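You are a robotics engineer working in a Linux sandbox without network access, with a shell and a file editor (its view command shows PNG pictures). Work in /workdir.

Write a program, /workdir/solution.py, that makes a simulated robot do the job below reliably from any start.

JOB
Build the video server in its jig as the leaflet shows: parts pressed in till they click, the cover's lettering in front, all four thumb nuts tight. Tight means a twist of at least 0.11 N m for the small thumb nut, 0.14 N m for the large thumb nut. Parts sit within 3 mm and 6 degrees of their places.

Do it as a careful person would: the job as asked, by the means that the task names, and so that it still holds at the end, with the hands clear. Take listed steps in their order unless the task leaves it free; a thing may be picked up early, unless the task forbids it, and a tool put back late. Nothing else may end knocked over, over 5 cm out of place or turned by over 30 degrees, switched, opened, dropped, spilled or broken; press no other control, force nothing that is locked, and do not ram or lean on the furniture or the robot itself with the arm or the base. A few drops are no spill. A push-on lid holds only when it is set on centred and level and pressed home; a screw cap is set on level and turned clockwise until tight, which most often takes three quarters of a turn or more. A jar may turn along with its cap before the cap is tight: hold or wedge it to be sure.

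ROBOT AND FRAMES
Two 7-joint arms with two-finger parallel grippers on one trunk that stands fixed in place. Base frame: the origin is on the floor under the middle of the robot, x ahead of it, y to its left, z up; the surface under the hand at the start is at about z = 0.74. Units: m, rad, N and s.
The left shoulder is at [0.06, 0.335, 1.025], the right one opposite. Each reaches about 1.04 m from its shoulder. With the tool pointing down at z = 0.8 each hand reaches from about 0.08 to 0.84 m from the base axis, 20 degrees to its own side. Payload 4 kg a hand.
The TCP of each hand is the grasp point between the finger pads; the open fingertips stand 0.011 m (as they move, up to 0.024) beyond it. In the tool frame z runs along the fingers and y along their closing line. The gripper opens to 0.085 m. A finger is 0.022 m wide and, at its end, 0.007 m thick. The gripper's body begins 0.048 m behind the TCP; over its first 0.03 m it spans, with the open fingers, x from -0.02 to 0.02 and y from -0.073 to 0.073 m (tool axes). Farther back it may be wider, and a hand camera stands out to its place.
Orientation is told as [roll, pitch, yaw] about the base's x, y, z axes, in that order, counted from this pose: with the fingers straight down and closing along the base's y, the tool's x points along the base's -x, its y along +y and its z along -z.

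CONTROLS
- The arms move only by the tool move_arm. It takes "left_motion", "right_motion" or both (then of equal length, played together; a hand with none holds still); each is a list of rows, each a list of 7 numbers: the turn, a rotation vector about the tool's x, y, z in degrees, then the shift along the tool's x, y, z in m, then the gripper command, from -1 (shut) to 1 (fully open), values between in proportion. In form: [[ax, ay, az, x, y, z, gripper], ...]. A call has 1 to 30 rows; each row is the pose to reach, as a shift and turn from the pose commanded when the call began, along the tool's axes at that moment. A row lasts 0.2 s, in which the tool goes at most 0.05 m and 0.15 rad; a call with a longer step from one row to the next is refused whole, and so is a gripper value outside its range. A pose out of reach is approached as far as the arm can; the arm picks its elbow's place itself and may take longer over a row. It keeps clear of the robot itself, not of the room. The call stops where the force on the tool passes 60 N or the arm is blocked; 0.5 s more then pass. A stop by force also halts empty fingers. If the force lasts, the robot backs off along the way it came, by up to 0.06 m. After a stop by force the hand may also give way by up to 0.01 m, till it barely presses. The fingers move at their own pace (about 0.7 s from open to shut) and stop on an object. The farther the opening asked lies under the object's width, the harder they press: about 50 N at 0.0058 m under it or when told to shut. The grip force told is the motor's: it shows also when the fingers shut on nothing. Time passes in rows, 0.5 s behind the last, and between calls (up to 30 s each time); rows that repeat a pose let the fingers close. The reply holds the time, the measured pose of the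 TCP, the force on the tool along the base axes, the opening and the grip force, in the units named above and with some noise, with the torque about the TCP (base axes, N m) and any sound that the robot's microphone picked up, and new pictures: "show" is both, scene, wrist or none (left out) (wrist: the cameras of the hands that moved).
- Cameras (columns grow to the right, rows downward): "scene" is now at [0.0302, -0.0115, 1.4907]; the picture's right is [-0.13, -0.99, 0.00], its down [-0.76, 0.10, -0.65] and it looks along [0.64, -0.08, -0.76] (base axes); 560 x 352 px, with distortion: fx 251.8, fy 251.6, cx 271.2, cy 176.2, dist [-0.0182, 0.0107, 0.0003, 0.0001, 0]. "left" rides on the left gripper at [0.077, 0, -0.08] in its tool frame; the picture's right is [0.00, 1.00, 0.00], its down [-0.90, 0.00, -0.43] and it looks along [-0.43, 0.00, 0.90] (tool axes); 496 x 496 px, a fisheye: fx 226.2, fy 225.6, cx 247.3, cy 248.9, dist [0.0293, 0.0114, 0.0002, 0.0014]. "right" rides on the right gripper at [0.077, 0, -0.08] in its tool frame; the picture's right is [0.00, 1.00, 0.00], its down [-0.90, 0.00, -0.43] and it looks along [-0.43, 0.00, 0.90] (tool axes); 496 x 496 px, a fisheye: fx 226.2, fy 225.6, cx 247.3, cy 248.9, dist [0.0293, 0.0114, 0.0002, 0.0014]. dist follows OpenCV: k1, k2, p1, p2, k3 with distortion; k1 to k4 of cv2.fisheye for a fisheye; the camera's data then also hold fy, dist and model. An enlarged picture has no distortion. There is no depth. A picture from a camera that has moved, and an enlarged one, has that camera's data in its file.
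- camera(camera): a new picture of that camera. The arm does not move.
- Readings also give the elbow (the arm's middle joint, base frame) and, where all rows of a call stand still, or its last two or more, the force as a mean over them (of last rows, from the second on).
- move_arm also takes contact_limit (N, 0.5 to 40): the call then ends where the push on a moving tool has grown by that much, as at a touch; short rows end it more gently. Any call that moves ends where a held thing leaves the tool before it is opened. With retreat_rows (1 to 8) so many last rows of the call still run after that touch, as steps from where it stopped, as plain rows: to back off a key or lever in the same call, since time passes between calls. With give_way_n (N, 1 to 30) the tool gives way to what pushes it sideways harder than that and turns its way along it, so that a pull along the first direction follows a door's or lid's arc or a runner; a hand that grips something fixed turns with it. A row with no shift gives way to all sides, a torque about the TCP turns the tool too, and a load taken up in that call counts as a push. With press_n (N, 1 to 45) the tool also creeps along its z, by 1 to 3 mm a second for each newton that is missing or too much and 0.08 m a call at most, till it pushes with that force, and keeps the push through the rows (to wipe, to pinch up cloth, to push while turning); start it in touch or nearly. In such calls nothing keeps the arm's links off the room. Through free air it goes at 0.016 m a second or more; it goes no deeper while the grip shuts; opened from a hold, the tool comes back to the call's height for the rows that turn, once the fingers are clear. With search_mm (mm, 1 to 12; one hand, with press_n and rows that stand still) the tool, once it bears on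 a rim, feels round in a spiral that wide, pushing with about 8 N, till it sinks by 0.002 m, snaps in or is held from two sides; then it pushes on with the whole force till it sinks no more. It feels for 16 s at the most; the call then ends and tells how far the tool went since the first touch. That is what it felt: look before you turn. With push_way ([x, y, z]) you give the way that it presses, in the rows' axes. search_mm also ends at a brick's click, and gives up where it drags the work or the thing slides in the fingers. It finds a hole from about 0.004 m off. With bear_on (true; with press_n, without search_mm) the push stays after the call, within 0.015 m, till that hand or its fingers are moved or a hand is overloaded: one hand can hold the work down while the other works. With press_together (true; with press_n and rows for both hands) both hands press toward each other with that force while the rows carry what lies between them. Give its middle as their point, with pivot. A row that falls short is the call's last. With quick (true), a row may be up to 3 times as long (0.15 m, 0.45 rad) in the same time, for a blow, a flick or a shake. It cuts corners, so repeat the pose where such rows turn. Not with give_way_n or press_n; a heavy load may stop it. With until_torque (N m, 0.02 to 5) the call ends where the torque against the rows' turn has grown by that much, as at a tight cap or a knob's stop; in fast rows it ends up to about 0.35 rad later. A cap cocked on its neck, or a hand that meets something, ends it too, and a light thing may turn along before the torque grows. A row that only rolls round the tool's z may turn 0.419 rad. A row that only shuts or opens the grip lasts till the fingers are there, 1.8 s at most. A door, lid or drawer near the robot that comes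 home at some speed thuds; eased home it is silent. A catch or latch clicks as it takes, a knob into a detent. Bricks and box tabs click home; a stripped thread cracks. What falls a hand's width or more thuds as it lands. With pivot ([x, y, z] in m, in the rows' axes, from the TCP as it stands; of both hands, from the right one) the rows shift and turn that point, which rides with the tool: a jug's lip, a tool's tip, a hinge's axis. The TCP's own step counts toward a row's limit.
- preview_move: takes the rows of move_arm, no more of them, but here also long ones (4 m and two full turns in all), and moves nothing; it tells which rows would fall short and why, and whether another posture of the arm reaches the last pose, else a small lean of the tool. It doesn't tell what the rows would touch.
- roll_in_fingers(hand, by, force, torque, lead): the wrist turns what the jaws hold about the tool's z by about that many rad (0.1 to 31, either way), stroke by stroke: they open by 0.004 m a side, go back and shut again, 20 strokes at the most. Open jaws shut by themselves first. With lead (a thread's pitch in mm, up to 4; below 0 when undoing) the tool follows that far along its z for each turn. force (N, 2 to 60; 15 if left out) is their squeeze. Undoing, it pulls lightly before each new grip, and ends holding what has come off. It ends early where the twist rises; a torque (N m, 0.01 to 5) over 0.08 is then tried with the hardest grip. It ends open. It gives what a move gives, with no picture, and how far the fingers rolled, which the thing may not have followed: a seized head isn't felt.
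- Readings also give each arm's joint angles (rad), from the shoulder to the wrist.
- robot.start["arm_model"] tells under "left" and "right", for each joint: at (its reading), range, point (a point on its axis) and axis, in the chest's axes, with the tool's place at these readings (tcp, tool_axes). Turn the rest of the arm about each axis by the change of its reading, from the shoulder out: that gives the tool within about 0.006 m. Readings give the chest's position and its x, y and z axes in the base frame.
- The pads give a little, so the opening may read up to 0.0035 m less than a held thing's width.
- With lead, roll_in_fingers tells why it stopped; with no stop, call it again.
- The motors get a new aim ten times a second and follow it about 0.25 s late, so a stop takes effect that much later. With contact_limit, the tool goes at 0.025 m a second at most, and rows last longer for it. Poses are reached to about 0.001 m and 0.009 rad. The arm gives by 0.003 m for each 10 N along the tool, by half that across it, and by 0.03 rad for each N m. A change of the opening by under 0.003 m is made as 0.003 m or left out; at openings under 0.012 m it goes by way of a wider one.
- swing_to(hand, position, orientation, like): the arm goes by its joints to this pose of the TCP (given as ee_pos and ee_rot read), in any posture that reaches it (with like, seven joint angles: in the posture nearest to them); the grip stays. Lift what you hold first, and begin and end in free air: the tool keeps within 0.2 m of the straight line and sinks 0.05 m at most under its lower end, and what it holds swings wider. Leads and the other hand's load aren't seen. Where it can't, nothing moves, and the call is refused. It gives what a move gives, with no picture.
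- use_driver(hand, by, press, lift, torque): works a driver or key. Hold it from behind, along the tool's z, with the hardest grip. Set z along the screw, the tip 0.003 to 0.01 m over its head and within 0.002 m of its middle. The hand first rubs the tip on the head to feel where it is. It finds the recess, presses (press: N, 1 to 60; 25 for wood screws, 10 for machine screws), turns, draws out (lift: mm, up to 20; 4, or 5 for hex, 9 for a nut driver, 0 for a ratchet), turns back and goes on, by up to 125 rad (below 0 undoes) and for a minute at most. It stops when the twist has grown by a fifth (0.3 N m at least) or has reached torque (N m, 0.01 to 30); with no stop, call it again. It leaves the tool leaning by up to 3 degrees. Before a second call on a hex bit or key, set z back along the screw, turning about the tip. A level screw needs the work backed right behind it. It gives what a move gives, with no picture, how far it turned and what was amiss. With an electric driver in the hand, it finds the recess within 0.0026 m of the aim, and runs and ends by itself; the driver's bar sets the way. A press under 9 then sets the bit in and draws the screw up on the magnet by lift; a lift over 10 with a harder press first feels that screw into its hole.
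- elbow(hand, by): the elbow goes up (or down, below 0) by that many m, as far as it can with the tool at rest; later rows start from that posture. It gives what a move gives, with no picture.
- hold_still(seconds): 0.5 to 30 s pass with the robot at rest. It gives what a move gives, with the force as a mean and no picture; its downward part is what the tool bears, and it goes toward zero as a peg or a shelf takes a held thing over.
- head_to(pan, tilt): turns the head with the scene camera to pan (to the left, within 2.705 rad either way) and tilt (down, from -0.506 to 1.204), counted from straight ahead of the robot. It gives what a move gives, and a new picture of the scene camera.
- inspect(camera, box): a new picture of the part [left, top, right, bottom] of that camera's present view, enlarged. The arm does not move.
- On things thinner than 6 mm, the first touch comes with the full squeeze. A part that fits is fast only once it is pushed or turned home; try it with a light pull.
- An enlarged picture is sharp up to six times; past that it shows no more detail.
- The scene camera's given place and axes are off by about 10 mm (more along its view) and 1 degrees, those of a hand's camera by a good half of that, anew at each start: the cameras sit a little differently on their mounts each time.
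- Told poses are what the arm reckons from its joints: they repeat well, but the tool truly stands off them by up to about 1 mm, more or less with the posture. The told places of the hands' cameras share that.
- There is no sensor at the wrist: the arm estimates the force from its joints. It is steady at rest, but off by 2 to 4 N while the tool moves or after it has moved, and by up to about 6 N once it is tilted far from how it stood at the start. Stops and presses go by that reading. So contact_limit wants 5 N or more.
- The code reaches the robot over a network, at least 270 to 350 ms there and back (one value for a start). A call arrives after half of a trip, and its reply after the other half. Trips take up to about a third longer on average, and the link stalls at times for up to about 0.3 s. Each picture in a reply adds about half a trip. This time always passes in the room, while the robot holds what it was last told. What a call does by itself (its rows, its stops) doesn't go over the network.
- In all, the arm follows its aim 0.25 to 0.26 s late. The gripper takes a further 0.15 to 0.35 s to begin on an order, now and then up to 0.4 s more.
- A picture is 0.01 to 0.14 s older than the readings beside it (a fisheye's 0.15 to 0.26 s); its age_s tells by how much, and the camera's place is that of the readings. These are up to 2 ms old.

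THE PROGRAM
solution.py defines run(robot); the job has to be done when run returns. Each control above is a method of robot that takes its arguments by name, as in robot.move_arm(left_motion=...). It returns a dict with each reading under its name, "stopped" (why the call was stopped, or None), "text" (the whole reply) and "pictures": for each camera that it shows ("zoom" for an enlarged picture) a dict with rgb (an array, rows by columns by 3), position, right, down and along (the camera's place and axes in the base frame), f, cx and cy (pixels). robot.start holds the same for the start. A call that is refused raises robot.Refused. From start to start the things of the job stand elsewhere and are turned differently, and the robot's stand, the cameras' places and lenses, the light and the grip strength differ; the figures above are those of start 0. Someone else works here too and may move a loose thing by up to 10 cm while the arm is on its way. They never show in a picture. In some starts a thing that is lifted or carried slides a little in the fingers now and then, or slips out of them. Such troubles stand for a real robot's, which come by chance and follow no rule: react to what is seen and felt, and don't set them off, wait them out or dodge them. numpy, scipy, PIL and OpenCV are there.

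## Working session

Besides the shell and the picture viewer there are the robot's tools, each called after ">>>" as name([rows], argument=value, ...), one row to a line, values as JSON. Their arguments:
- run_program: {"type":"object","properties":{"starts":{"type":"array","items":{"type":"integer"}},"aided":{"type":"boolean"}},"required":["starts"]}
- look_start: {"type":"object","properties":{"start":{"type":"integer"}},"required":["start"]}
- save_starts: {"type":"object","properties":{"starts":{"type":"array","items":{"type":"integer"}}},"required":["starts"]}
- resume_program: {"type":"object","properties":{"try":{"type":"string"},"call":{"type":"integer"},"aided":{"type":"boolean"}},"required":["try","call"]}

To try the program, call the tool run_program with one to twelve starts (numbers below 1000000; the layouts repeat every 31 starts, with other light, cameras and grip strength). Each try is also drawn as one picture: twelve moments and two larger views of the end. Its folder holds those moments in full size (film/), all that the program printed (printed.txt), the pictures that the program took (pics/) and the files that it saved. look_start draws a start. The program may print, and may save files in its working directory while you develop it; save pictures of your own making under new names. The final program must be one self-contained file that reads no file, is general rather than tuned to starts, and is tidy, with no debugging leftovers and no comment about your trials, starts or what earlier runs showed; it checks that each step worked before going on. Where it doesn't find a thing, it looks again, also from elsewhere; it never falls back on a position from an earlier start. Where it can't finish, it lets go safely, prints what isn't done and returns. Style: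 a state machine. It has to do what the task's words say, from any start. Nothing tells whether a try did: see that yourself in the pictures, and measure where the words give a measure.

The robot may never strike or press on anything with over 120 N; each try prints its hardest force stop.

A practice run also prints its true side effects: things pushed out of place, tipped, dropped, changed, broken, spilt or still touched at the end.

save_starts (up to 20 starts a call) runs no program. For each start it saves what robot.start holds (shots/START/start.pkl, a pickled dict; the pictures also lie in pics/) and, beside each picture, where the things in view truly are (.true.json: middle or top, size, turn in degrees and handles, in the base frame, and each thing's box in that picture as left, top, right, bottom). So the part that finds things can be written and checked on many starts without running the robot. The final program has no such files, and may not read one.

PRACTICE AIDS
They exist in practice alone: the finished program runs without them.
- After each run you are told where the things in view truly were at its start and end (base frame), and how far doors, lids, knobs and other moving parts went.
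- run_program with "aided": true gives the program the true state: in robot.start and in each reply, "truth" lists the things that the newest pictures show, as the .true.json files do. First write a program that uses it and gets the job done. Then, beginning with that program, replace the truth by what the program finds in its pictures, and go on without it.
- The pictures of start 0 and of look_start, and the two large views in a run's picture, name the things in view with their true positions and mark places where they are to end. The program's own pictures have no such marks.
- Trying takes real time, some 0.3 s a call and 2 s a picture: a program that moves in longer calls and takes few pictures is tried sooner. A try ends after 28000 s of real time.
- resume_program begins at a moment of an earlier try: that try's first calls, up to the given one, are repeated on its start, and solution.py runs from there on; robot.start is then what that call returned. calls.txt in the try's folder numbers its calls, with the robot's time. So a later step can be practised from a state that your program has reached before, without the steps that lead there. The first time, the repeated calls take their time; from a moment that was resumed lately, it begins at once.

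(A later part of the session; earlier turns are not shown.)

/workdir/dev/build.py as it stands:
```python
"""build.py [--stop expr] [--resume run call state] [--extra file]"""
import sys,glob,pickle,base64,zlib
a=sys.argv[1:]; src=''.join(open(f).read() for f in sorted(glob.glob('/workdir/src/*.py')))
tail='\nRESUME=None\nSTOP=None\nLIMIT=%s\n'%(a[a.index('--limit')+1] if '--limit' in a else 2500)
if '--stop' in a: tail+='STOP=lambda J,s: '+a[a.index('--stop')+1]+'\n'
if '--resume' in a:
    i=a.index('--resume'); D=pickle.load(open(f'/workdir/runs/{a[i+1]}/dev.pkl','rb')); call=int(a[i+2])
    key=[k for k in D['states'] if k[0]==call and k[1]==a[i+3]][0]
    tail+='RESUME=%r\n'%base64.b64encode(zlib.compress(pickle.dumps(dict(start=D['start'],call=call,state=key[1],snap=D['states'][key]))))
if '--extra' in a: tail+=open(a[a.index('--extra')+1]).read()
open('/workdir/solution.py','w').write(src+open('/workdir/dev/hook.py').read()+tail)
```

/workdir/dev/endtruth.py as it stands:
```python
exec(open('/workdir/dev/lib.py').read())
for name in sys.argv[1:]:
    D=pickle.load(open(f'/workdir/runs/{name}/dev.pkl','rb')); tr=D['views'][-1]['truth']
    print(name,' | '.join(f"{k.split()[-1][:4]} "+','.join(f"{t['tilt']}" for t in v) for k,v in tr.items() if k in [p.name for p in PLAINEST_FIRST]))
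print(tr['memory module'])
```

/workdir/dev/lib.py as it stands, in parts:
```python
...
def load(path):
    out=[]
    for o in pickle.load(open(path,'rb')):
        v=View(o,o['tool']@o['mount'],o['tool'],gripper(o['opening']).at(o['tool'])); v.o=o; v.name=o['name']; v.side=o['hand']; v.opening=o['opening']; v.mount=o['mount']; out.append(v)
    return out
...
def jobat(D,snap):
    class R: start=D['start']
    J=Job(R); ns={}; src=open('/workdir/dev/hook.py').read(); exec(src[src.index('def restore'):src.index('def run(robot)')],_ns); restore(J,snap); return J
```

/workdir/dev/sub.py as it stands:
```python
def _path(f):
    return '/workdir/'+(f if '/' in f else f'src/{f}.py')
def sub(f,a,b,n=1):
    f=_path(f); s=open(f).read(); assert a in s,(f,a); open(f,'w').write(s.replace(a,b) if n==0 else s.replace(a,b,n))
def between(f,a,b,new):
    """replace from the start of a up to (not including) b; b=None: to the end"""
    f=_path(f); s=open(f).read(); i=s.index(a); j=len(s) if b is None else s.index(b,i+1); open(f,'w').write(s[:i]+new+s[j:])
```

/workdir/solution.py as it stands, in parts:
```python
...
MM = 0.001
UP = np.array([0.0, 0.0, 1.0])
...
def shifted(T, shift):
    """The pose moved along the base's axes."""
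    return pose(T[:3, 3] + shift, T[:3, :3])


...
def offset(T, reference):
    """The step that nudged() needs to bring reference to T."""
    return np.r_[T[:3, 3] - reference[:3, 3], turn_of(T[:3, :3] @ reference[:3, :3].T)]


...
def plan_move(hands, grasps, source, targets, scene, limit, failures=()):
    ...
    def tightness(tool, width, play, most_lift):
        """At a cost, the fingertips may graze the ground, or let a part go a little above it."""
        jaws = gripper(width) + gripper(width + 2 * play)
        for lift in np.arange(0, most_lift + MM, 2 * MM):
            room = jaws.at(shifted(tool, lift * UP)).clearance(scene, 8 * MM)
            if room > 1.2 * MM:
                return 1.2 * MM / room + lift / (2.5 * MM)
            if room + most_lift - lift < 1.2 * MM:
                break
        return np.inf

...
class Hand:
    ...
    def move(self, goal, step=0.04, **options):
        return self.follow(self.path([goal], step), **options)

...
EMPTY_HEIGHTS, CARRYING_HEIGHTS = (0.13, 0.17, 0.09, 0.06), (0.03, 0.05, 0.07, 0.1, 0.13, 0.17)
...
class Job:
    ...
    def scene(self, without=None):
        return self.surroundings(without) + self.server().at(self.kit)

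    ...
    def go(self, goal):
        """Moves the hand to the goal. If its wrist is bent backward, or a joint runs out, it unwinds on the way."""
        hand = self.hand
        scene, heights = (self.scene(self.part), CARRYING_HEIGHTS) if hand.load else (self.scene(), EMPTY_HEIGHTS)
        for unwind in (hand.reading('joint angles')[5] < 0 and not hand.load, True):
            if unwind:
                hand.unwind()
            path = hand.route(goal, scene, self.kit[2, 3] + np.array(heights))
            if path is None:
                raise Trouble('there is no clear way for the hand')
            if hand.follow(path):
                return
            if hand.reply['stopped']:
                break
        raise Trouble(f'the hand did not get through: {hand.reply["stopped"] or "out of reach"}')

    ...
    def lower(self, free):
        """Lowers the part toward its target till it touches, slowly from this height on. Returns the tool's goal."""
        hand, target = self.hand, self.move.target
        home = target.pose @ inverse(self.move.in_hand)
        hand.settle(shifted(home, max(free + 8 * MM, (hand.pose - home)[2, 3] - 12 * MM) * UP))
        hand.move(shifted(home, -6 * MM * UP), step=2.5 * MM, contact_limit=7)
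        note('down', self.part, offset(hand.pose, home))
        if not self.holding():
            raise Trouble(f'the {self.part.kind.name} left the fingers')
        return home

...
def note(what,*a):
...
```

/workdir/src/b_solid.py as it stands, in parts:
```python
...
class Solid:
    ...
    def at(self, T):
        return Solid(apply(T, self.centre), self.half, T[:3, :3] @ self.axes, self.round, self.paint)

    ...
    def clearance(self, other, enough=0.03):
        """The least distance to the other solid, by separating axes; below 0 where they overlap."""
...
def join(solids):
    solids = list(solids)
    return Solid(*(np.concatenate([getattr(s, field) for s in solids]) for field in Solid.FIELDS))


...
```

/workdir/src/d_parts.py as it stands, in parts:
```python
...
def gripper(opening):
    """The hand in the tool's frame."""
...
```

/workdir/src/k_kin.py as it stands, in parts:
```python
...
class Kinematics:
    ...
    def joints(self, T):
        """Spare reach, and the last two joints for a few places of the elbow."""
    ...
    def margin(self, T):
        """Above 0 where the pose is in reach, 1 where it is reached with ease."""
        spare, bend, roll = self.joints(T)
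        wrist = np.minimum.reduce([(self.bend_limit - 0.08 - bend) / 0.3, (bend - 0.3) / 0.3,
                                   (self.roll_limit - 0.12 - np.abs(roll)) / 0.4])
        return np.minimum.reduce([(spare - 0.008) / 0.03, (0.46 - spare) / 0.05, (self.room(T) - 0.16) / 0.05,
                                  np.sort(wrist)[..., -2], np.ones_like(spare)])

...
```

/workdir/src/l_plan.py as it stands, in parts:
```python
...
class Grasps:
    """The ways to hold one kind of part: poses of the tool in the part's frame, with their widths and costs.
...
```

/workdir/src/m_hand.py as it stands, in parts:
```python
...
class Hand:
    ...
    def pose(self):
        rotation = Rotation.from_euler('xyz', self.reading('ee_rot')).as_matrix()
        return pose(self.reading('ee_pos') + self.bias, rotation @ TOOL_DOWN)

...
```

```bash
cd /workdir && cat > dev/p.py <<'EOF'
exec(open('/workdir/dev/sub.py').read())
sub('l_plan',"return 1.2 * MM / room + lift / (2.5 * MM)","return 1.2 * MM / room + 0.8 * math.sqrt(lift / (2 * MM))")
sub('p_job',"""        hand.move(shifted(home, -6 * MM * UP), step=2.5 * MM, contact_limit=7)
        note('down', self.part, offset(hand.pose, home))
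""","""        for _ in range(1 + target.aside):
            if (hand.pose - home)[2, 3] > 4 * MM:
                hand.move(shifted(home, -6 * MM * UP), step=2.5 * MM, contact_limit=7)
        note('down', self.part, offset(hand.pose, home))
""")
sub('p_job',"""        scene, heights = (self.scene(self.part), CARRYING_HEIGHTS) if hand.load else (self.scene(), EMPTY_HEIGHTS)
""","""        scene, heights = (self.scene(self.part), CARRYING_HEIGHTS) if hand.load else (self.scene(), EMPTY_HEIGHTS)
        if any(part.pose is None for part in self.parts):
            heights = [height for height in heights if height > 0.04]
""")
EOF
python dev/p.py && python dev/build.py --limit 3400 && python -c "import ast;ast.parse(open('solution.py').read())"
```

```text
(no output)
```

>>> run_program(starts=[12,11,15,9], aided=true)

```text
start 12: the program ran to its end; ended at 1674 s after 639 calls; force stops 0; side effects: none; picture: runs/037_start12/film.png
truly, at the start (base frame, m): main board middle [0.719, -0.076, 0.765], turned 179.0 degrees; server cover middle [0.74, 0.165, 0.804], turned -90.0 degrees; small thumb nut middle [0.58, 0.08, 0.753], turned -90.0 degrees; small thumb nut middle [0.58, 0.13, 0.753], turned -90.0 degrees; heat sink middle [0.738, -0.187, 0.76], turned -169.0 degrees; memory module middle [0.635, 0.11, 0.763], turned -90.0 degrees; network card middle [0.565, 0.274, 0.753], turned 149.0 degrees; power block middle [0.713, 0.315, 0.754], turned 90.0 degrees; cooling fan middle [0.646, -0.385, 0.753], turned -110.0 degrees; disk cage middle [0.73, -0.25, 0.763], turned -90.0 degrees; small disk middle [0.735, -0.33, 0.783], turned -90.0 degrees; small disk middle [0.735, -0.39, 0.783], turned -90.0 degrees; large thumb nut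 middle [0.6, -0.225, 0.754], turned -90.0 degrees; large thumb nut middle [0.608, -0.286, 0.754], turned -43.0 degrees; server chassis middle [0.58, -0.07, 0.797], turned -90.0 degrees; server kit board middle [0.655, -0.07, 0.749], turned -90.0 degrees
truly, at the end (base frame, m): main board middle [0.579, -0.036, 0.766], turned -90.0 degrees; server cover middle [0.579, -0.07, 0.808], turned -90.0 degrees; small thumb nut middle [0.612, -0.076, 0.765], turned -135.0 degrees; small thumb nut middle [0.548, 0.0, 0.765], turned -108.0 degrees; memory module middle [0.537, -0.05, 0.775], turned -90.0 degrees; large thumb nut middle [0.58, 0.03, 0.843], turned -101.0 degrees; large thumb nut middle [0.58, -0.17, 0.843], turned -56.0 degrees
The server is built.
seated 14 calls 639 pics 114 cpu 177

start 11: the program ran to its end; ended at 1464 s after 569 calls; force stops 0; side effects: none; picture: runs/037_start11/film.png
truly, at the start (base frame, m): main board middle [0.73, -0.04, 0.766], turned -90.0 degrees; server cover middle [0.74, 0.165, 0.804], turned -90.0 degrees; small thumb nut middle [0.58, 0.08, 0.753], turned -90.0 degrees; small thumb nut middle [0.58, 0.13, 0.753], turned -90.0 degrees; heat sink middle [0.746, -0.155, 0.76], turned 109.0 degrees; memory module middle [0.635, 0.11, 0.763], turned -90.0 degrees; network card middle [0.576, 0.201, 0.753], turned 171.0 degrees; power block middle [0.597, 0.283, 0.758], turned 52.0 degrees; cooling fan middle [0.792, -0.437, 0.753], turned 92.0 degrees; disk cage middle [0.73, -0.25, 0.763], turned -90.0 degrees; small disk middle [0.735, -0.33, 0.783], turned -90.0 degrees; small disk middle [0.735, -0.39, 0.783], turned -90.0 degrees; large thumb nut middle [0.605, -0.241, 0.754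], turned 108.0 degrees; large thumb nut middle [0.6, -0.275, 0.754], turned -90.0 degrees; server chassis middle [0.58, -0.07, 0.797], turned -90.0 degrees; server kit board middle [0.655, -0.07, 0.749], turned -90.0 degrees
truly, at the end (base frame, m): main board middle [0.579, -0.035, 0.766], turned -90.0 degrees; server cover middle [0.74, 0.165, 0.804], turned -90.0 degrees; small thumb nut middle [0.612, -0.076, 0.765], turned -136.0 degrees; small thumb nut middle [0.548, 0.0, 0.765], turned -107.0 degrees; heat sink middle [0.575, -0.035, 0.774], turned 90.0 degrees; memory module middle [0.538, -0.049, 0.775], turned -90.0 degrees; network card middle [0.571, -0.079, 0.78], turned -90.0 degrees; power block middle [0.587, 0.006, 0.773], turned 90.0 degrees; cooling fan middle [0.792, -0.437, 0.753], turned 92.0 degrees; disk cage middle [0.73, -0.25, 0.763], turned -90.0 degrees; small disk middle [0.735, -0.33, 0.783], turned -90.0 degrees; small disk middle [0.735, -0.39, 0.783], turned -90.0 degrees; large thumb nut middle [0.605, -0.241, 0.754], turned 108.0 degrees; large thumb nut middle [0.6, -0.275, 0.754], turned -90.0 degrees
Trouble: there is no way to hold the cooling fan
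Trouble: there is no way to hold the cooling fan
Trouble: there is no way to hold the cooling fan
Trouble: there is no way to hold the cooling fan
Trouble: there is no way to hold the cooling fan
Trouble: there is no way to hold the cooling fan
Trouble: there is no way to hold the cooling fan
Trouble: there is no way to hold the cooling fan
Trouble: there is no way to hold the cooling fan
Trouble: there is no way to hold the cooling fan
Trouble: there is no way to hold the cooling fan
Trouble: there is no way to hold the cooling fan
Trouble: there is no way to hold the cooling fan
Trouble: there is no way to hold the cooling fan
Trouble: there is no way to hold the cooling fan
Not done: cooling fan, disk cage, small disk, small disk, server cover, large thumb nut, large thumb nut
seated 7 calls 569 pics 133 cpu 320

start 15: the program ran to its end; ended at 1569 s after 593 calls; force stops 0; side effects: none; picture: runs/037_start15/film.png
truly, at the start (base frame, m): main board middle [0.73, -0.04, 0.766], turned -90.0 degrees; server cover middle [0.74, 0.165, 0.804], turned -90.0 degrees; small thumb nut middle [0.58, 0.08, 0.753], turned -90.0 degrees; small thumb nut middle [0.58, 0.13, 0.753], turned -90.0 degrees; heat sink middle [0.707, -0.182, 0.76], turned 144.0 degrees; memory module middle [0.635, 0.11, 0.763], turned -90.0 degrees; network card middle [0.553, 0.302, 0.749], turned 89.0 degrees; power block middle [0.64, 0.229, 0.758], turned 29.0 degrees; cooling fan middle [0.633, -0.408, 0.753], turned 113.0 degrees; disk cage middle [0.73, -0.25, 0.763], turned -90.0 degrees; small disk middle [0.735, -0.33, 0.783], turned -90.0 degrees; small disk middle [0.735, -0.39, 0.783], turned -90.0 degrees; large thumb nut middle [0.6, -0.225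, 0.754], turned -90.0 degrees; large thumb nut middle [0.6, -0.275, 0.754], turned -90.0 degrees; server chassis middle [0.58, -0.07, 0.797], turned -90.0 degrees; server kit board middle [0.655, -0.07, 0.749], turned -90.0 degrees
truly, at the end (base frame, m): main board middle [0.58, -0.035, 0.766], turned -90.0 degrees; server cover middle [0.58, -0.07, 0.808], turned -90.0 degrees; small thumb nut middle [0.612, -0.076, 0.765], turned -149.0 degrees; small thumb nut middle [0.548, 0.0, 0.765], turned -123.0 degrees; memory module middle [0.538, -0.049, 0.775], turned -91.0 degrees; power block middle [0.588, 0.006, 0.773], turned 89.0 degrees; large thumb nut middle [0.581, 0.03, 0.843], turned -104.0 degrees; large thumb nut middle [0.58, -0.17, 0.843], turned -100.0 degrees
The server is built.
seated 14 calls 593 pics 103 cpu 165

start 9: the program ran to its end; ended at 1612 s after 629 calls; force stops 0; side effects: none; picture: runs/037_start9/film.png
truly, at the start (base frame, m): main board middle [0.73, -0.04, 0.766], turned -90.0 degrees; server cover middle [0.74, 0.165, 0.804], turned -90.0 degrees; small thumb nut middle [0.58, 0.08, 0.753], turned -90.0 degrees; small thumb nut middle [0.6, 0.145, 0.753], turned 59.0 degrees; heat sink middle [0.742, -0.137, 0.76], turned 99.0 degrees; memory module middle [0.635, 0.11, 0.763], turned -90.0 degrees; network card middle [0.619, 0.227, 0.753], turned 39.0 degrees; power block middle [0.565, 0.193, 0.758], turned -54.0 degrees; cooling fan middle [0.644, -0.446, 0.752], turned -25.0 degrees; disk cage middle [0.73, -0.25, 0.763], turned -90.0 degrees; small disk middle [0.735, -0.33, 0.783], turned -90.0 degrees; small disk middle [0.735, -0.39, 0.783], turned -90.0 degrees; large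 thumb nut middle [0.612, -0.222, 0.754], turned 24.0 degrees; large thumb nut middle [0.6, -0.275, 0.754], turned -90.0 degrees; server chassis middle [0.58, -0.07, 0.797], turned -90.0 degrees; server kit board middle [0.655, -0.07, 0.749], turned -90.0 degrees
truly, at the end (base frame, m): main board middle [0.579, -0.036, 0.766], turned -90.0 degrees; server cover middle [0.58, -0.071, 0.808], turned -90.0 degrees; small thumb nut middle [0.548, 0.0, 0.765], turned -128.0 degrees; small thumb nut middle [0.612, -0.076, 0.765], turned 31.0 degrees; heat sink middle [0.575, -0.036, 0.774], turned 90.0 degrees; memory module middle [0.537, -0.05, 0.775], turned -90.0 degrees; disk cage middle [0.58, -0.132, 0.767], turned -90.0 degrees; small disk middle [0.58, -0.147, 0.791], turned -90.0 degrees; large thumb nut middle [0.58, -0.17, 0.843], turned 4.0 degrees; large thumb nut middle [0.58, 0.03, 0.843], turned -116.0 degrees
The server is built.
seated 14 calls 629 pics 107 cpu 174
```

```bash
cd /workdir && cat dev/lib.py && cat dev/replan.py && grep -n "fan" runs/037_start11/log.txt | head -20 | cut -c1-200; for s in 12 15 9; do echo == $s; grep -E "closing|TROUBLE|crack" runs/037_start$s/log.txt | cut -c1-150 | head -20; done; python dev/endtruth.py 037_start12 037_start15 037_start9
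```

```text
import pickle,glob,sys,os,time
_ns=globals()
for _f in sorted(glob.glob('/workdir/src/*.py')): exec(compile(open(_f).read(),_f,'exec'),_ns)
np.set_printoptions(precision=4,suppress=True,linewidth=200)
def load(path):
    out=[]
    for o in pickle.load(open(path,'rb')):
        v=View(o,o['tool']@o['mount'],o['tool'],gripper(o['opening']).at(o['tool'])); v.o=o; v.name=o['name']; v.side=o['hand']; v.opening=o['opening']; v.mount=o['mount']; out.append(v)
    return out
def tile(ims,cols,path,size=None):
    ims=[cv2.resize(i,(size,size*i.shape[0]//i.shape[1]),interpolation=cv2.INTER_AREA if size<i.shape[1] else cv2.INTER_CUBIC) if size else i for i in ims]
    h=max(i.shape[0] for i in ims); w=max(i.shape[1] for i in ims); rows=(len(ims)+cols-1)//cols
    M=np.zeros((rows*h,cols*w,3),np.uint8)
    for k,i in enumerate(ims): M[k//cols*h:k//cols*h+i.shape[0],k%cols*w:k%cols*w+i.shape[1]]=i
    cv2.imwrite(path,M[...,::-1])
def ortho(v,T,ax,off,x0,x1,y0,y1,res=0.00033,grid=0.01,gam=0.7):
    xs=np.arange(x0,x1,res); ys=np.arange(y0,y1,res); X,Y=np.meshgrid(xs,ys)
    P=np.zeros(X.shape+(3,)); P[...,ax[0]]=X; P[...,ax[1]]=Y; P[...,3-ax[0]-ax[1]]=off
    uv=v.project(apply(T,P)).astype(np.float32)
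    im=cv2.remap(v.rgb,uv[...,0],uv[...,1],cv2.INTER_CUBIC)
    im=(255*(im/255.)**gam).astype(np.uint8)
    for x in np.arange(np.ceil(x0/grid)*grid,x1-res,grid):
        u=int(round((x-x0)/res)); im[::6,u]=(255,0,0); cv2.putText(im,f'{x*1000:.0f}',(u+2,12),0,0.35,(255,0,0),1)
    for y in np.arange(np.ceil(y0/grid)*grid,y1-res,grid):
        u=int(round((y-y0)/res)); im[u,::6]=(255,0,0); cv2.putText(im,f'{y*1000:.0f}',(2,u-2),0,0.35,(255,0,0),1)
    return im
def overlay(v,items,others=None,k=1.5,gam=0.7,spacing=5):
    im=cv2.resize((255*(v.rgb/255.)**gam).astype(np.uint8),None,fx=k,fy=k,interpolation=cv2.INTER_CUBIC)
    for j,(s,T) in enumerate(items):
        oth=[b.at(U) for i,(b,U) in enumerate(items) if i!=j]+([others] if others is not None else [])
        o=Outline(v,s,T,join(oth) if oth else None,spacing)
        for p in o.pixels:
            q=np.round(((p+0.5)*k-0.5)*16).astype(int); cv2.circle(im,(int(q[0]),int(q[1])),12,(255,0,0) if j%2==0 else (255,0,255),-1,cv2.LINE_AA,4)
    return im
def geofit(views,build,par,T0,free,cal=None,reach=0.003,others=None,sig=1.0,pose_spread=(.01,.01,.01,.05,.05,.1),jit=0.0003,calfree=False,verbose=True):
    """fit geometry parameters (dict, mm), the pose and per-view jitter"""
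    par=dict(par); n=len(views); names=list(free)
    D=np.eye(4) if cal is None else cal
    sp=np.r_[pose_spread,[0.01]*6 if calfree else [1e-7]*6,[jit]*(3*n)]
    def mk(i): 
        v=views[i]
        return lambda x:(shifted(v.tool@v.mount@nudged(D,x[6:12]),x[12+3*i:15+3*i]),nudged(T0,x[:6]))
    pl=[mk(i) for i in range(n)]
    x,sc=adjust([(v,build(**par),others,p) for v,p in zip(views,pl)],sp,reach)
    p0=dict(par)
    seen=lambda p,x:(lambda c,T:inverse(c)@T)(*p(x))
    for width in [1.2,0.8,0.8,0.6,0.5,0.4,0.4] if names else []:
        S=build(**par); dS=[build(**{**par,k:par[k]+0.01}) for k in names]
        O=[]
        for v,p in zip(views,pl):
            v.pose,T=p(x); scale=v.f/np.linalg.norm(T[:3,3]-v.pose[:3,3])
            o=Outline(v,S,T,others,4); o.search(seen(p,x),max(4,1.3*width*MM*scale)); 
            loc=np.einsum('ni,nij->nj',o.points-S.centre[o.owners],S.axes[o.owners])/S.half[o.owners]
            o.dp=np.stack([(d.centre[o.owners]+np.einsum('nij,nj->ni',d.axes[o.owners],loc*d.half[o.owners])-o.points)/0.01 for d in dS],2)
            O.append((o,p,max(0.9,0.5*width*MM*scale)))
        for it in range(4):
            g=np.array([par[k]-p0[k] for k in names])
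            A=np.diag(1/np.r_[sp,[sig]*len(names)]**2); b=-A@np.r_[x,g]
            for o,p,spread in O:
                now=seen(p,x); ap,tr,_=o.misfit(now,spread)
                ch=np.stack([offset(seen(p,x+st),now) for st in np.eye(len(x))*1e-6],1)/1e-6
                sl=o.slopes(now); J=np.c_[sl@ch,np.einsum('ni,nik->nk',sl[:,:3]@now[:3,:3],o.dp)]
                A+=J.T@(J*tr[:,None]); b+=J.T@(tr*ap)
            d=np.linalg.solve(A,b); x=x+d[:len(x)]
            for k,e in zip(names,d[len(x):]): par[k]+=e
            for o,p,_ in O: o.points=o.points+o.dp@d[len(x):]
        sc=np.concatenate([o.misfit(seen(p,x),1.3*s)[2] for o,p,s in O]).mean()
    for v,p in zip(views,pl): v.pose=p(x)[0]
    T=nudged(T0,x[:6])
    if verbose:
        print('score',round(sc,3),'pos',T[:3,3],'rot',np.degrees(turn_of(T)),'jit',np.round(np.abs(x[12:]).max()*1000,2))
        print({k:round(float(par[k]),2) for k in names})
    return par,T,nudged(D,x[6:12]),x
def load10(s):
    cal=pickle.load(open('/workdir/dev/cal10.pkl','rb')); V=load(f'/workdir/runs/010_start{s}/survey.pkl')
    for v in V: v.pose=v.told=v.tool@cal[s,v.side][0]
    C=cal[s,'right'][1]
    for h in ('left','right'):
        cast=np.median([colour_cast(v,paints_seen(v,(FIXTURES+CHASSIS.solid).at(C)+v.hand),'mat') for v in V if v.side==h and v.name=='cal'],0)
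        for v in V:
            if v.side==h: v.cast=cast
    return V,C
def note(*a): pass
def loadrun(name):
    D=pickle.load(open(f'/workdir/runs/{name}/dev.pkl','rb')); V=[]
    for o in D['views']:
        v=View(dict(o,rgb=cv2.imdecode(o['jpg'],1)),o['told'],o['tool'],gripper(o['opening']).at(o['tool']),o['cast']); v.o=o; v.call=o['call']; v.state=o['state']; V.append(v)
    return V,D
def jobat(D,snap):
    class R: start=D['start']
    J=Job(R); ns={}; src=open('/workdir/dev/hook.py').read(); exec(src[src.index('def restore'):src.index('def run(robot)')],_ns); restore(J,snap); return J
exec(open('/workdir/dev/lib.py').read())
COST=[0]
def note(w,*a):
    if w=='cost': COST[0]=a[0]
pat=sys.argv[1]; G=functools.lru_cache(None)(Grasps)
for name in sys.argv[2:]:
    D=pickle.load(open(f'/workdir/runs/{name}/dev.pkl','rb'))
    for key,s in D['states'].items():
        if key[1]!='plan' or (name[:3]=='030' and key[0]>1950): continue
        J=jobat(D,s); J.grasps=G; p=J.part
        if not any(w in p.kind.name for w in pat.split(',')): continue
        J.kit=pose(J.kit[:3,3],Rotation.from_matrix(J.kit[:3,:3]).as_matrix()); p.setbacks=0; t0=time.time()
        try: J.plan(); m=J.move; print(name,key[0],p.kind.name,'flips',flips(p.pose),m.hand.name,'w',round(m.width*1000),'aside' if m.target.aside else 'SEAT',flips(m.target.pose),np.round((inverse(J.kit)@m.target.pose)[:3,3]*1000),'tilts',[round(float(np.degrees(np.arccos(-(T@m.tool)[2,2].clip(-1,1))))) for T in (p.pose,m.target.pose)],'cost',round(COST[0],1),'t',round(time.time()-t0))
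        except Trouble as e: print(name,key[0],p.kind.name,'NONE',round(time.time()-t0))
20:[71 140s] # recognise cooling fan 1.25/0.75 1.21/0.75 1.14/0.75 err [-1.46  1.24 -0.5 ] tilt 0/0
262:[358 930s] == locate cooling fan
263:[364 941s] # recognise cooling fan 1.17/0.81 1.17/0.81 1.13/0.81 err [-0.99  0.06 -0.09] tilt 0/0
264:[364 941s] == judge cooling fan
265:[364 941s] == plan cooling fan
286:[364 941s] # plan cooling fan NONE
287:[364 941s] !! TROUBLE there is no way to hold the cooling fan
288:[364 941s] == recover cooling fan
290:[367 952s] == locate cooling fan
292:[373 963s] # recognise cooling fan 1.13/0.80 1.13/0.80 1.09/0.80 err [-1.1   0.02 -0.21] tilt 0/0
293:[373 963s] == judge cooling fan
294:[373 963s] == plan cooling fan
315:[373 963s] # plan cooling fan NONE
316:[373 963s] !! TROUBLE there is no way to hold the cooling fan
317:[373 963s] == recover cooling fan
319:[376 974s] == locate cooling fan
320:[382 984s] # recognise cooling fan 1.16/0.80 1.16/0.80 1.12/0.80 err [-1.12  0.06 -0.07] tilt 0/0
321:[382 984s] == judge cooling fan
322:[382 984s] == plan cooling fan
343:[382 984s] # plan cooling fan NONE
== 12
[138 402s] # closing [0.612, -0.076, 0.765] -128.0 0.0202
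[140 408s] # closing [0.612, -0.076, 0.765] -134.0 0.0205
[142 414s] # closing [0.612, -0.076, 0.765] -136.0 0.0209
[202 612s] # closing [0.547, 0.0, 0.765] -95.0 0.0209
[204 618s] # closing [0.548, 0.0, 0.765] -108.0 0.0216
[206 624s] # closing [0.547, 0.0, 0.765] -109.0 0.0216
[584 1489s] # closing [0.579, 0.03, 0.843] -94.0 0.0245
[586 1495s] # closing [0.58, 0.03, 0.843] -101.0 0.0248
[588 1501s] # closing [0.58, 0.03, 0.843] -101.0 0.0248
[631 1656s] # closing [0.58, -0.17, 0.843] -51.0 0.0245
[633 1661s] # closing [0.58, -0.17, 0.843] -56.0 0.0248
[635 1667s] # closing [0.58, -0.17, 0.843] -56.0 0.0248
== 15
[135 386s] # closing [0.612, -0.075, 0.765] -141.0 0.02
[137 392s] # closing [0.612, -0.075, 0.765] -147.0 0.0209
[139 398s] # closing [0.612, -0.076, 0.765] -150.0 0.0209
[199 597s] # closing [0.547, 0.001, 0.765] -122.0 0.0209
[201 603s] # closing [0.547, 0.001, 0.765] -123.0 0.0212
[203 609s] # closing [0.547, 0.001, 0.765] -123.0 0.0212
[531 1368s] # closing [0.581, 0.03, 0.843] -96.0 0.0245
[533 1374s] # closing [0.581, 0.03, 0.843] -103.0 0.0248
[535 1380s] # closing [0.581, 0.03, 0.843] -104.0 0.0248
[585 1550s] # closing [0.58, -0.17, 0.843] -97.0 0.0245
[587 1556s] # closing [0.58, -0.17, 0.843] -100.0 0.0248
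[589 1562s] # closing [0.58, -0.17, 0.843] -100.0 0.0248
== 9
[142 404s] # closing [0.612, -0.075, 0.765] 41.0 0.02
[144 409s] # closing [0.612, -0.075, 0.765] 31.0 0.0208
[146 415s] # closing [0.612, -0.075, 0.765] 30.0 0.0208
[204 598s] # closing [0.548, 0.001, 0.765] -128.0 0.0208
[206 604s] # closing [0.548, 0.001, 0.765] -128.0 0.0213
[208 609s] # closing [0.548, 0.001, 0.765] -129.0 0.0216
[571 1416s] # closing [0.58, 0.03, 0.843] -109.0 0.0248
[573 1422s] # closing [0.58, 0.03, 0.843] -116.0 0.0248
[575 1428s] # closing [0.58, 0.03, 0.843] -116.0 0.0248
[621 1593s] # closing [0.58, -0.17, 0.843] 5.0 0.0243
[623 1599s] # closing [0.58, -0.17, 0.843] 4.0 0.0251
[625 1605s] # closing [0.58, -0.17, 0.843] 4.0 0.0243
037_start12 boar 0 | cove 0 | nut 0,0 | sink 0 | modu 0 | card 1 | bloc 0 | fan 0 | cage 0 | disk 0,0 | nut 0,0
037_start15 boar 0 | cove 0 | nut 0,0 | sink 0 | modu 0 | card 1 | bloc 0 | fan 0 | cage 0 | disk 0,0 | nut 0,0
037_start9 boar 0 | cove 0 | nut 0,0 | sink 0 | modu 0 | card 0 | bloc 0 | fan 0 | cage 0 | disk 0,0 | nut 0,0
[{'name': 'memory module', 'centre': [0.537, -0.05, 0.775], 'size': [0.068, 0.003, 0.03], 'yaw': -90.0, 'tilt': 0, 'foot_top_z': [0.76, 0.79]}]
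```

View /workdir/runs/037_start11/film.png

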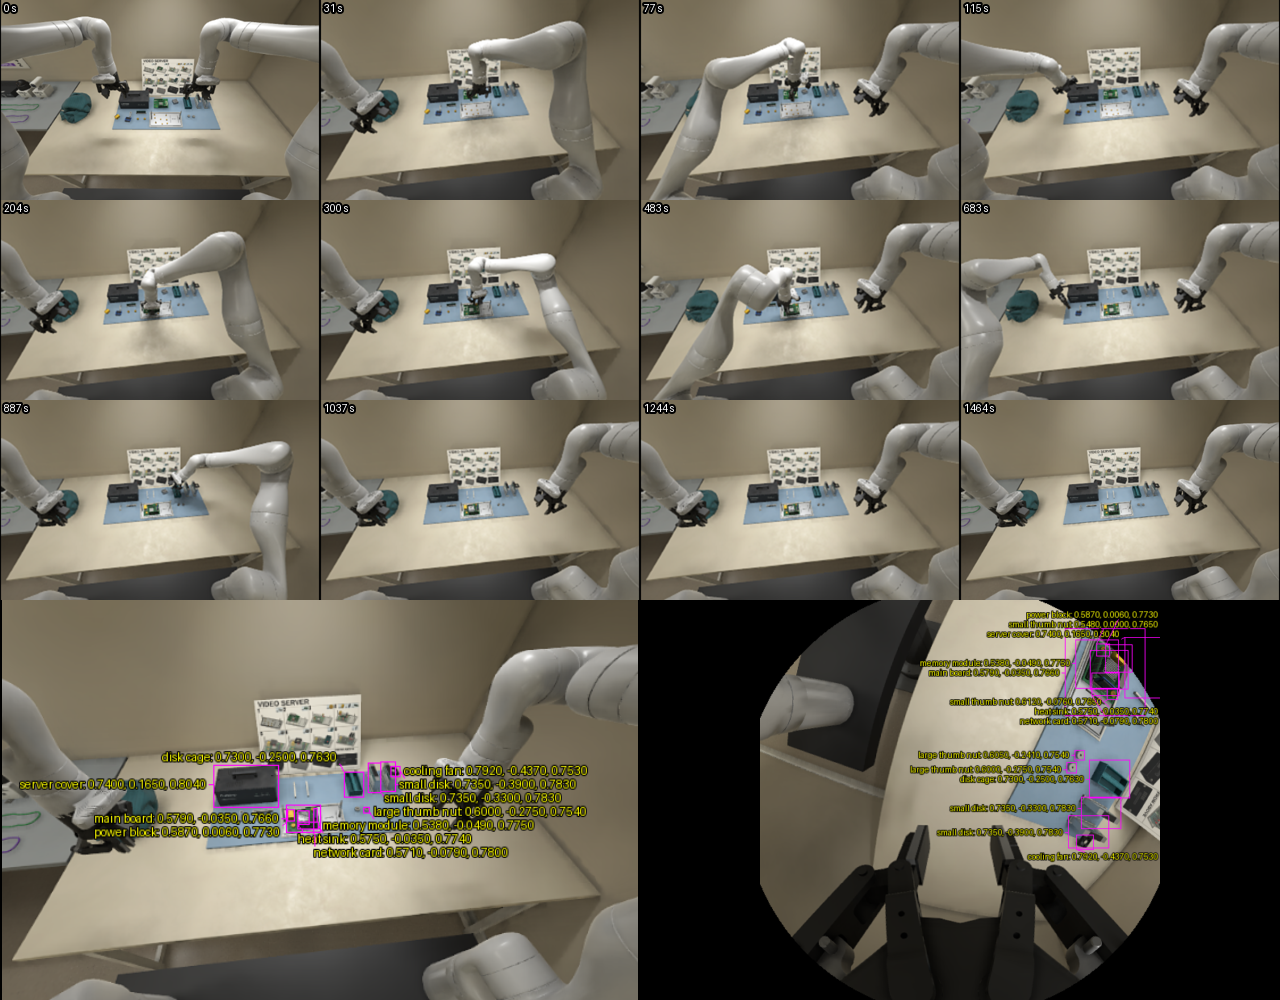

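```bash
cd /workdir && ls shots | tr '\n' ' '; ls shots/11 shots/11/pics; cat tab.py | head -30; python - <<'EOF'
import json,glob
for s in range(20):
    f=glob.glob(f'/workdir/shots/{s}/pics/*scene*.true.json')
    if not f: continue
    d=json.load(open(f[0])); d=d if isinstance(d,list) else d.get('things',d)
    if s==11: print(d[:2])
    row=[]
    for t in d:
        n=t['name']
        if any(w in n for w in('fan','sink','card','power','chassis','main')):
            c=t.get('centre') or t.get('middle'); row.append(f"{n.split()[-1][:4]} {c[0]:.3f} {c[1]:.3f} {t.get('yaw',0):.0f}/{t.get('tilt')}")
    print(s,' | '.join(row))
EOF
```

```text
0 1 10 11 12 13 14 15 16 17 18 19 2 3 4 5 6 7 8 9 shots/11:
pics
start.pkl

shots/11/pics:
000_left.json
000_left.png
000_left.true.json
000_right.json
000_right.png
000_right.true.json
000_scene.json
000_scene.png
000_scene.true.json
import json,glob,collections
T=collections.defaultdict(list)
for s in sorted(int(x.split('/')[1]) for x in glob.glob('shots/*')):
    seen={}
    for c in ('scene','left','right'):
        for t in json.load(open(f'shots/{s}/pics/000_{c}.true.json'))['things']:
            seen[(t['name'],tuple(t['centre']))]=t
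    for k,t in seen.items(): T[t['name']].append((s,t))
for n,l in T.items():
    print(n)
    for s,t in l: print('  ',s,t['centre'],t['size'],t['yaw'],t['tilt'],t['foot_top_z'],{k:v for k,v in t.items() if k not in('name','centre','size','yaw','tilt','foot_top_z','box')})
0 boar 0.742 -0.051 89/0 | sink 0.715 -0.160 -90/0 | card 0.546 0.303 108/105 | bloc 0.616 0.316 84/65 | fan 0.630 -0.411 -49/0 | chas 0.580 -0.070 -90/0
1 boar 0.730 -0.040 -90/0 | sink 0.749 -0.166 157/0 | card 0.693 0.315 90/75 | bloc 0.584 0.293 108/90 | fan 0.807 -0.438 86/0 | chas 0.580 -0.070 -90/0
2 boar 0.730 -0.040 -90/0 | sink 0.715 -0.160 -90/0 | card 0.573 0.171 -67/90 | bloc 0.633 0.231 -145/90 | fan 0.613 -0.413 2/0 | chas 0.580 -0.070 -90/0
3 boar 0.730 -0.040 -90/0 | sink 0.746 -0.146 115/0 | card 0.577 0.192 75/90 | bloc 0.649 0.315 90/82 | fan 0.595 -0.422 153/0 | chas 0.580 -0.070 -90/0
4 boar 0.730 -0.090 -90/0 | sink 0.699 -0.211 119/0 | card 0.582 0.124 -146/90 | bloc 0.573 0.229 56/90 | fan 0.630 -0.427 -153/0 | chas 0.580 -0.120 -90/0
5 boar 0.734 -0.027 13/0 | sink 0.715 -0.160 -90/0 | card 0.579 0.201 144/90 | bloc 0.608 0.284 -30/90 | fan 0.607 -0.417 96/0 | chas 0.580 -0.070 -90/0
6 boar 0.730 -0.040 -90/0 | sink 0.703 -0.137 -5/0 | card 0.602 0.276 29/90 | bloc 0.569 0.178 127/90 | fan 0.548 -0.352 41/0 | chas 0.580 -0.070 -90/0
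7 boar 0.730 -0.040 -90/0 | sink 0.704 -0.147 103/0 | card 0.573 0.192 62/90 | bloc 0.654 0.232 -172/90 | fan 0.602 -0.376 -109/0 | chas 0.580 -0.070 -90/0
8 boar 0.730 -0.040 -90/0 | sink 0.705 -0.183 43/0 | card 0.690 0.297 96/90 | bloc 0.600 0.251 -16/90 | fan 0.745 -0.443 -37/15 | chas 0.580 -0.070 -90/0
9 boar 0.730 -0.040 -90/0 | sink 0.742 -0.137 99/0 | card 0.619 0.227 39/90 | bloc 0.565 0.193 -54/90 | fan 0.644 -0.446 -25/15 | chas 0.580 -0.070 -90/0
10 boar 0.751 -0.028 99/0 | sink 0.715 -0.160 -90/0 | card 0.581 0.229 39/90 | bloc 0.627 0.250 -90/0 | fan 0.813 -0.448 106/17 | chas 0.580 -0.070 -90/0
[{'name': 'main board', 'centre': [0.73, -0.04, 0.766], 'size': [0.114, 0.1, 0.016], 'yaw': -90.0, 'tilt': 0, 'foot_top_z': [0.758, 0.774], 'box': [269, 171, 294, 190]}, {'name': 'server cover', 'centre': [0.74, 0.165, 0.804], 'size': [0.22, 0.12, 0.113], 'yaw': -90.0, 'tilt': 0, 'foot_top_z': [0.748, 0.861], 'box': [207, 159, 261, 191]}]
11 boar 0.730 -0.040 -90/0 | sink 0.746 -0.155 109/0 | card 0.576 0.201 171/90 | bloc 0.597 0.283 52/90 | fan 0.792 -0.437 92/0 | chas 0.580 -0.070 -90/0
12 boar 0.719 -0.076 179/10 | sink 0.738 -0.187 -169/0 | card 0.565 0.274 149/90 | bloc 0.713 0.315 90/81 | fan 0.646 -0.385 -110/0 | chas 0.580 -0.070 -90/0
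13 boar 0.730 -0.040 -90/0 | sink 0.689 -0.183 84/0 | card 0.628 0.297 41/90 | bloc 0.574 0.295 82/90 | fan 0.682 -0.436 -157/0 | chas 0.580 -0.070 -90/0
14 boar 0.729 -0.017 171/0 | sink 0.744 -0.134 12/0 | card 0.629 0.237 6/90 | bloc 0.566 0.280 -34/90 | fan 0.586 -0.384 61/0 | chas 0.580 -0.070 -90/0
15 boar 0.730 -0.040 -90/0 | sink 0.707 -0.182 144/0 | card 0.553 0.302 89/102 | bloc 0.640 0.229 29/90 | fan 0.633 -0.408 113/0 | chas 0.580 -0.070 -90/0
16 boar 0.730 -0.040 -90/0 | sink 0.735 -0.186 -17/0 | card 0.592 0.288 50/90 | bloc 0.674 0.319 114/64 | fan 0.584 -0.341 170/0 | chas 0.580 -0.070 -90/0
17 boar 0.730 -0.040 -90/0 | sink 0.758 -0.150 -147/0 | card 0.566 0.299 53/90 | bloc 0.608 0.227 -31/90 | fan 0.608 -0.431 -40/0 | chas 0.580 -0.070 -90/0
18 boar 0.730 -0.040 -90/0 | sink 0.694 -0.148 102/0 | card 0.577 0.202 -32/90 | bloc 0.572 0.275 -164/90 | fan 0.602 -0.367 -144/0 | chas 0.580 -0.070 -90/0
19 boar 0.730 -0.040 -90/0 | sink 0.780 -0.139 -103/0 | card 0.587 0.285 76/90 | bloc 0.627 0.250 -90/0 | fan 0.568 -0.351 -31/0 | chas 0.580 -0.070 -90/0
```

```bash
cd /workdir && cat > dev/t.py <<'EOF'
exec(open('/workdir/dev/lib.py').read())
D=pickle.load(open('/workdir/runs/037_start11/dev.pkl','rb'))
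J=jobat(D,D['states'][364,'plan']); p=J.part; h=J.hands[0]; K=h.kinematics
print(K.upper,K.fore,K.hand,K.shoulder, p.pose)
G=Grasps(p.kind); picks=p.pose@G.tools; sc=J.scene(p)
tilt=np.degrees(np.arccos(-picks[:,2,2].clip(-1,1)))
ok=np.nonzero((tilt<40)&(G.costs<2))[0]
sp=K.joints(picks[ok])[0]; m=K.margin(picks[ok])
rows=[]
for i,s,mm in zip(ok,sp,m):
    room=(gripper(G.widths[i])+gripper(G.widths[i]+0.008)).at(picks[i]).clearance(sc,0.008)
    rows.append((round(s*1000),round(mm,2),round(room*1000,1),round(tilt[i]),picks[i][:3,1].round(2),picks[i][:3,0].round(2),round(G.costs[i],2)))
for r in sorted([r for r in rows if r[2]>0],key=lambda r:-r[0])[:8]: print(r)
print()
for r in sorted([r for r in rows if r[1]>0],key=lambda r:-r[2])[:8]: print(r)
print(D['start']['arm_model']['right']['range'])
EOF
OMP_NUM_THREADS=1 python dev/t.py
```

```text
0.42077480913191556 0.314502034969569 0.30950058158265215 [ 0.0583 -0.3352  1.0246] [[ 0.9992 -0.0401  0.0003  0.791 ]
 [ 0.0401  0.9992 -0.     -0.4369]
 [-0.0003  0.      1.      0.7479]
 [ 0.      0.      0.      1.    ]]
(6, np.float64(-0.07), np.float64(0.6), 22, array([-1.  , -0.04,  0.  ]), array([ 0.04, -0.92,  0.38]), np.float64(1.58))
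(6, np.float64(-0.07), np.float64(0.6), 22, array([ 1.  ,  0.04, -0.  ]), array([-0.04,  0.92, -0.38]), np.float64(1.58))
(6, np.float64(-0.06), np.float64(0.6), 22, array([-1.  , -0.04,  0.  ]), array([ 0.04, -0.92,  0.38]), np.float64(1.13))
(6, np.float64(-0.06), np.float64(0.6), 22, array([ 1.  ,  0.04, -0.  ]), array([-0.04,  0.92, -0.38]), np.float64(1.13))
(6, np.float64(-0.06), np.float64(0.6), 22, array([-1.  , -0.04,  0.  ]), array([ 0.04, -0.92,  0.38]), np.float64(0.88))
(6, np.float64(-0.06), np.float64(0.6), 22, array([ 1.  ,  0.04, -0.  ]), array([-0.04,  0.92, -0.38]), np.float64(0.88))
(6, np.float64(-0.07), np.float64(4.6), 22, array([-1.  , -0.04,  0.  ]), array([ 0.04, -0.92,  0.38]), np.float64(1.71))
(6, np.float64(-0.07), np.float64(4.6), 22, array([ 1.  ,  0.04, -0.  ]), array([-0.04,  0.92, -0.38]), np.float64(1.71))

(20, np.float64(0.4), np.float64(-0.5), 7, array([ 0.04, -1.  , -0.  ]), array([0.99, 0.04, 0.13]), np.float64(1.75))
(20, np.float64(0.4), np.float64(-0.5), 7, array([ 0.04, -1.  , -0.  ]), array([0.99, 0.04, 0.13]), np.float64(1.46))
(20, np.float64(0.39), np.float64(-0.5), 7, array([ 0.04, -1.  , -0.  ]), array([0.99, 0.04, 0.13]), np.float64(1.27))
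(20, np.float64(0.39), np.float64(-0.5), 7, array([ 0.04, -1.  , -0.  ]), array([0.99, 0.04, 0.13]), np.float64(1.16))
(20, np.float64(0.38), np.float64(-2.6), 7, array([ 0.04, -1.  , -0.  ]), array([0.99, 0.04, 0.13]), np.float64(1.03))
(24, np.float64(0.53), np.float64(-4.5), 7, array([ 0.04, -1.  , -0.  ]), array([0.99, 0.04, 0.13]), np.float64(1.51))
(24, np.float64(0.53), np.float64(-4.5), 7, array([ 0.04, -1.  , -0.  ]), array([0.99, 0.04, 0.13]), np.float64(1.24))
(24, np.float64(0.53), np.float64(-4.5), 7, array([ 0.04, -1.  , -0.  ]), array([0.99, 0.04, 0.13]), np.float64(1.06))
[[-3.05433, 3.05433], [-2.19911, 2.19911], [-3.05433, 3.05433], [0.03491, 2.53073], [-3.05433, 3.05433], [-2.04204, 2.04204], [-3.05433, 3.05433]]
```

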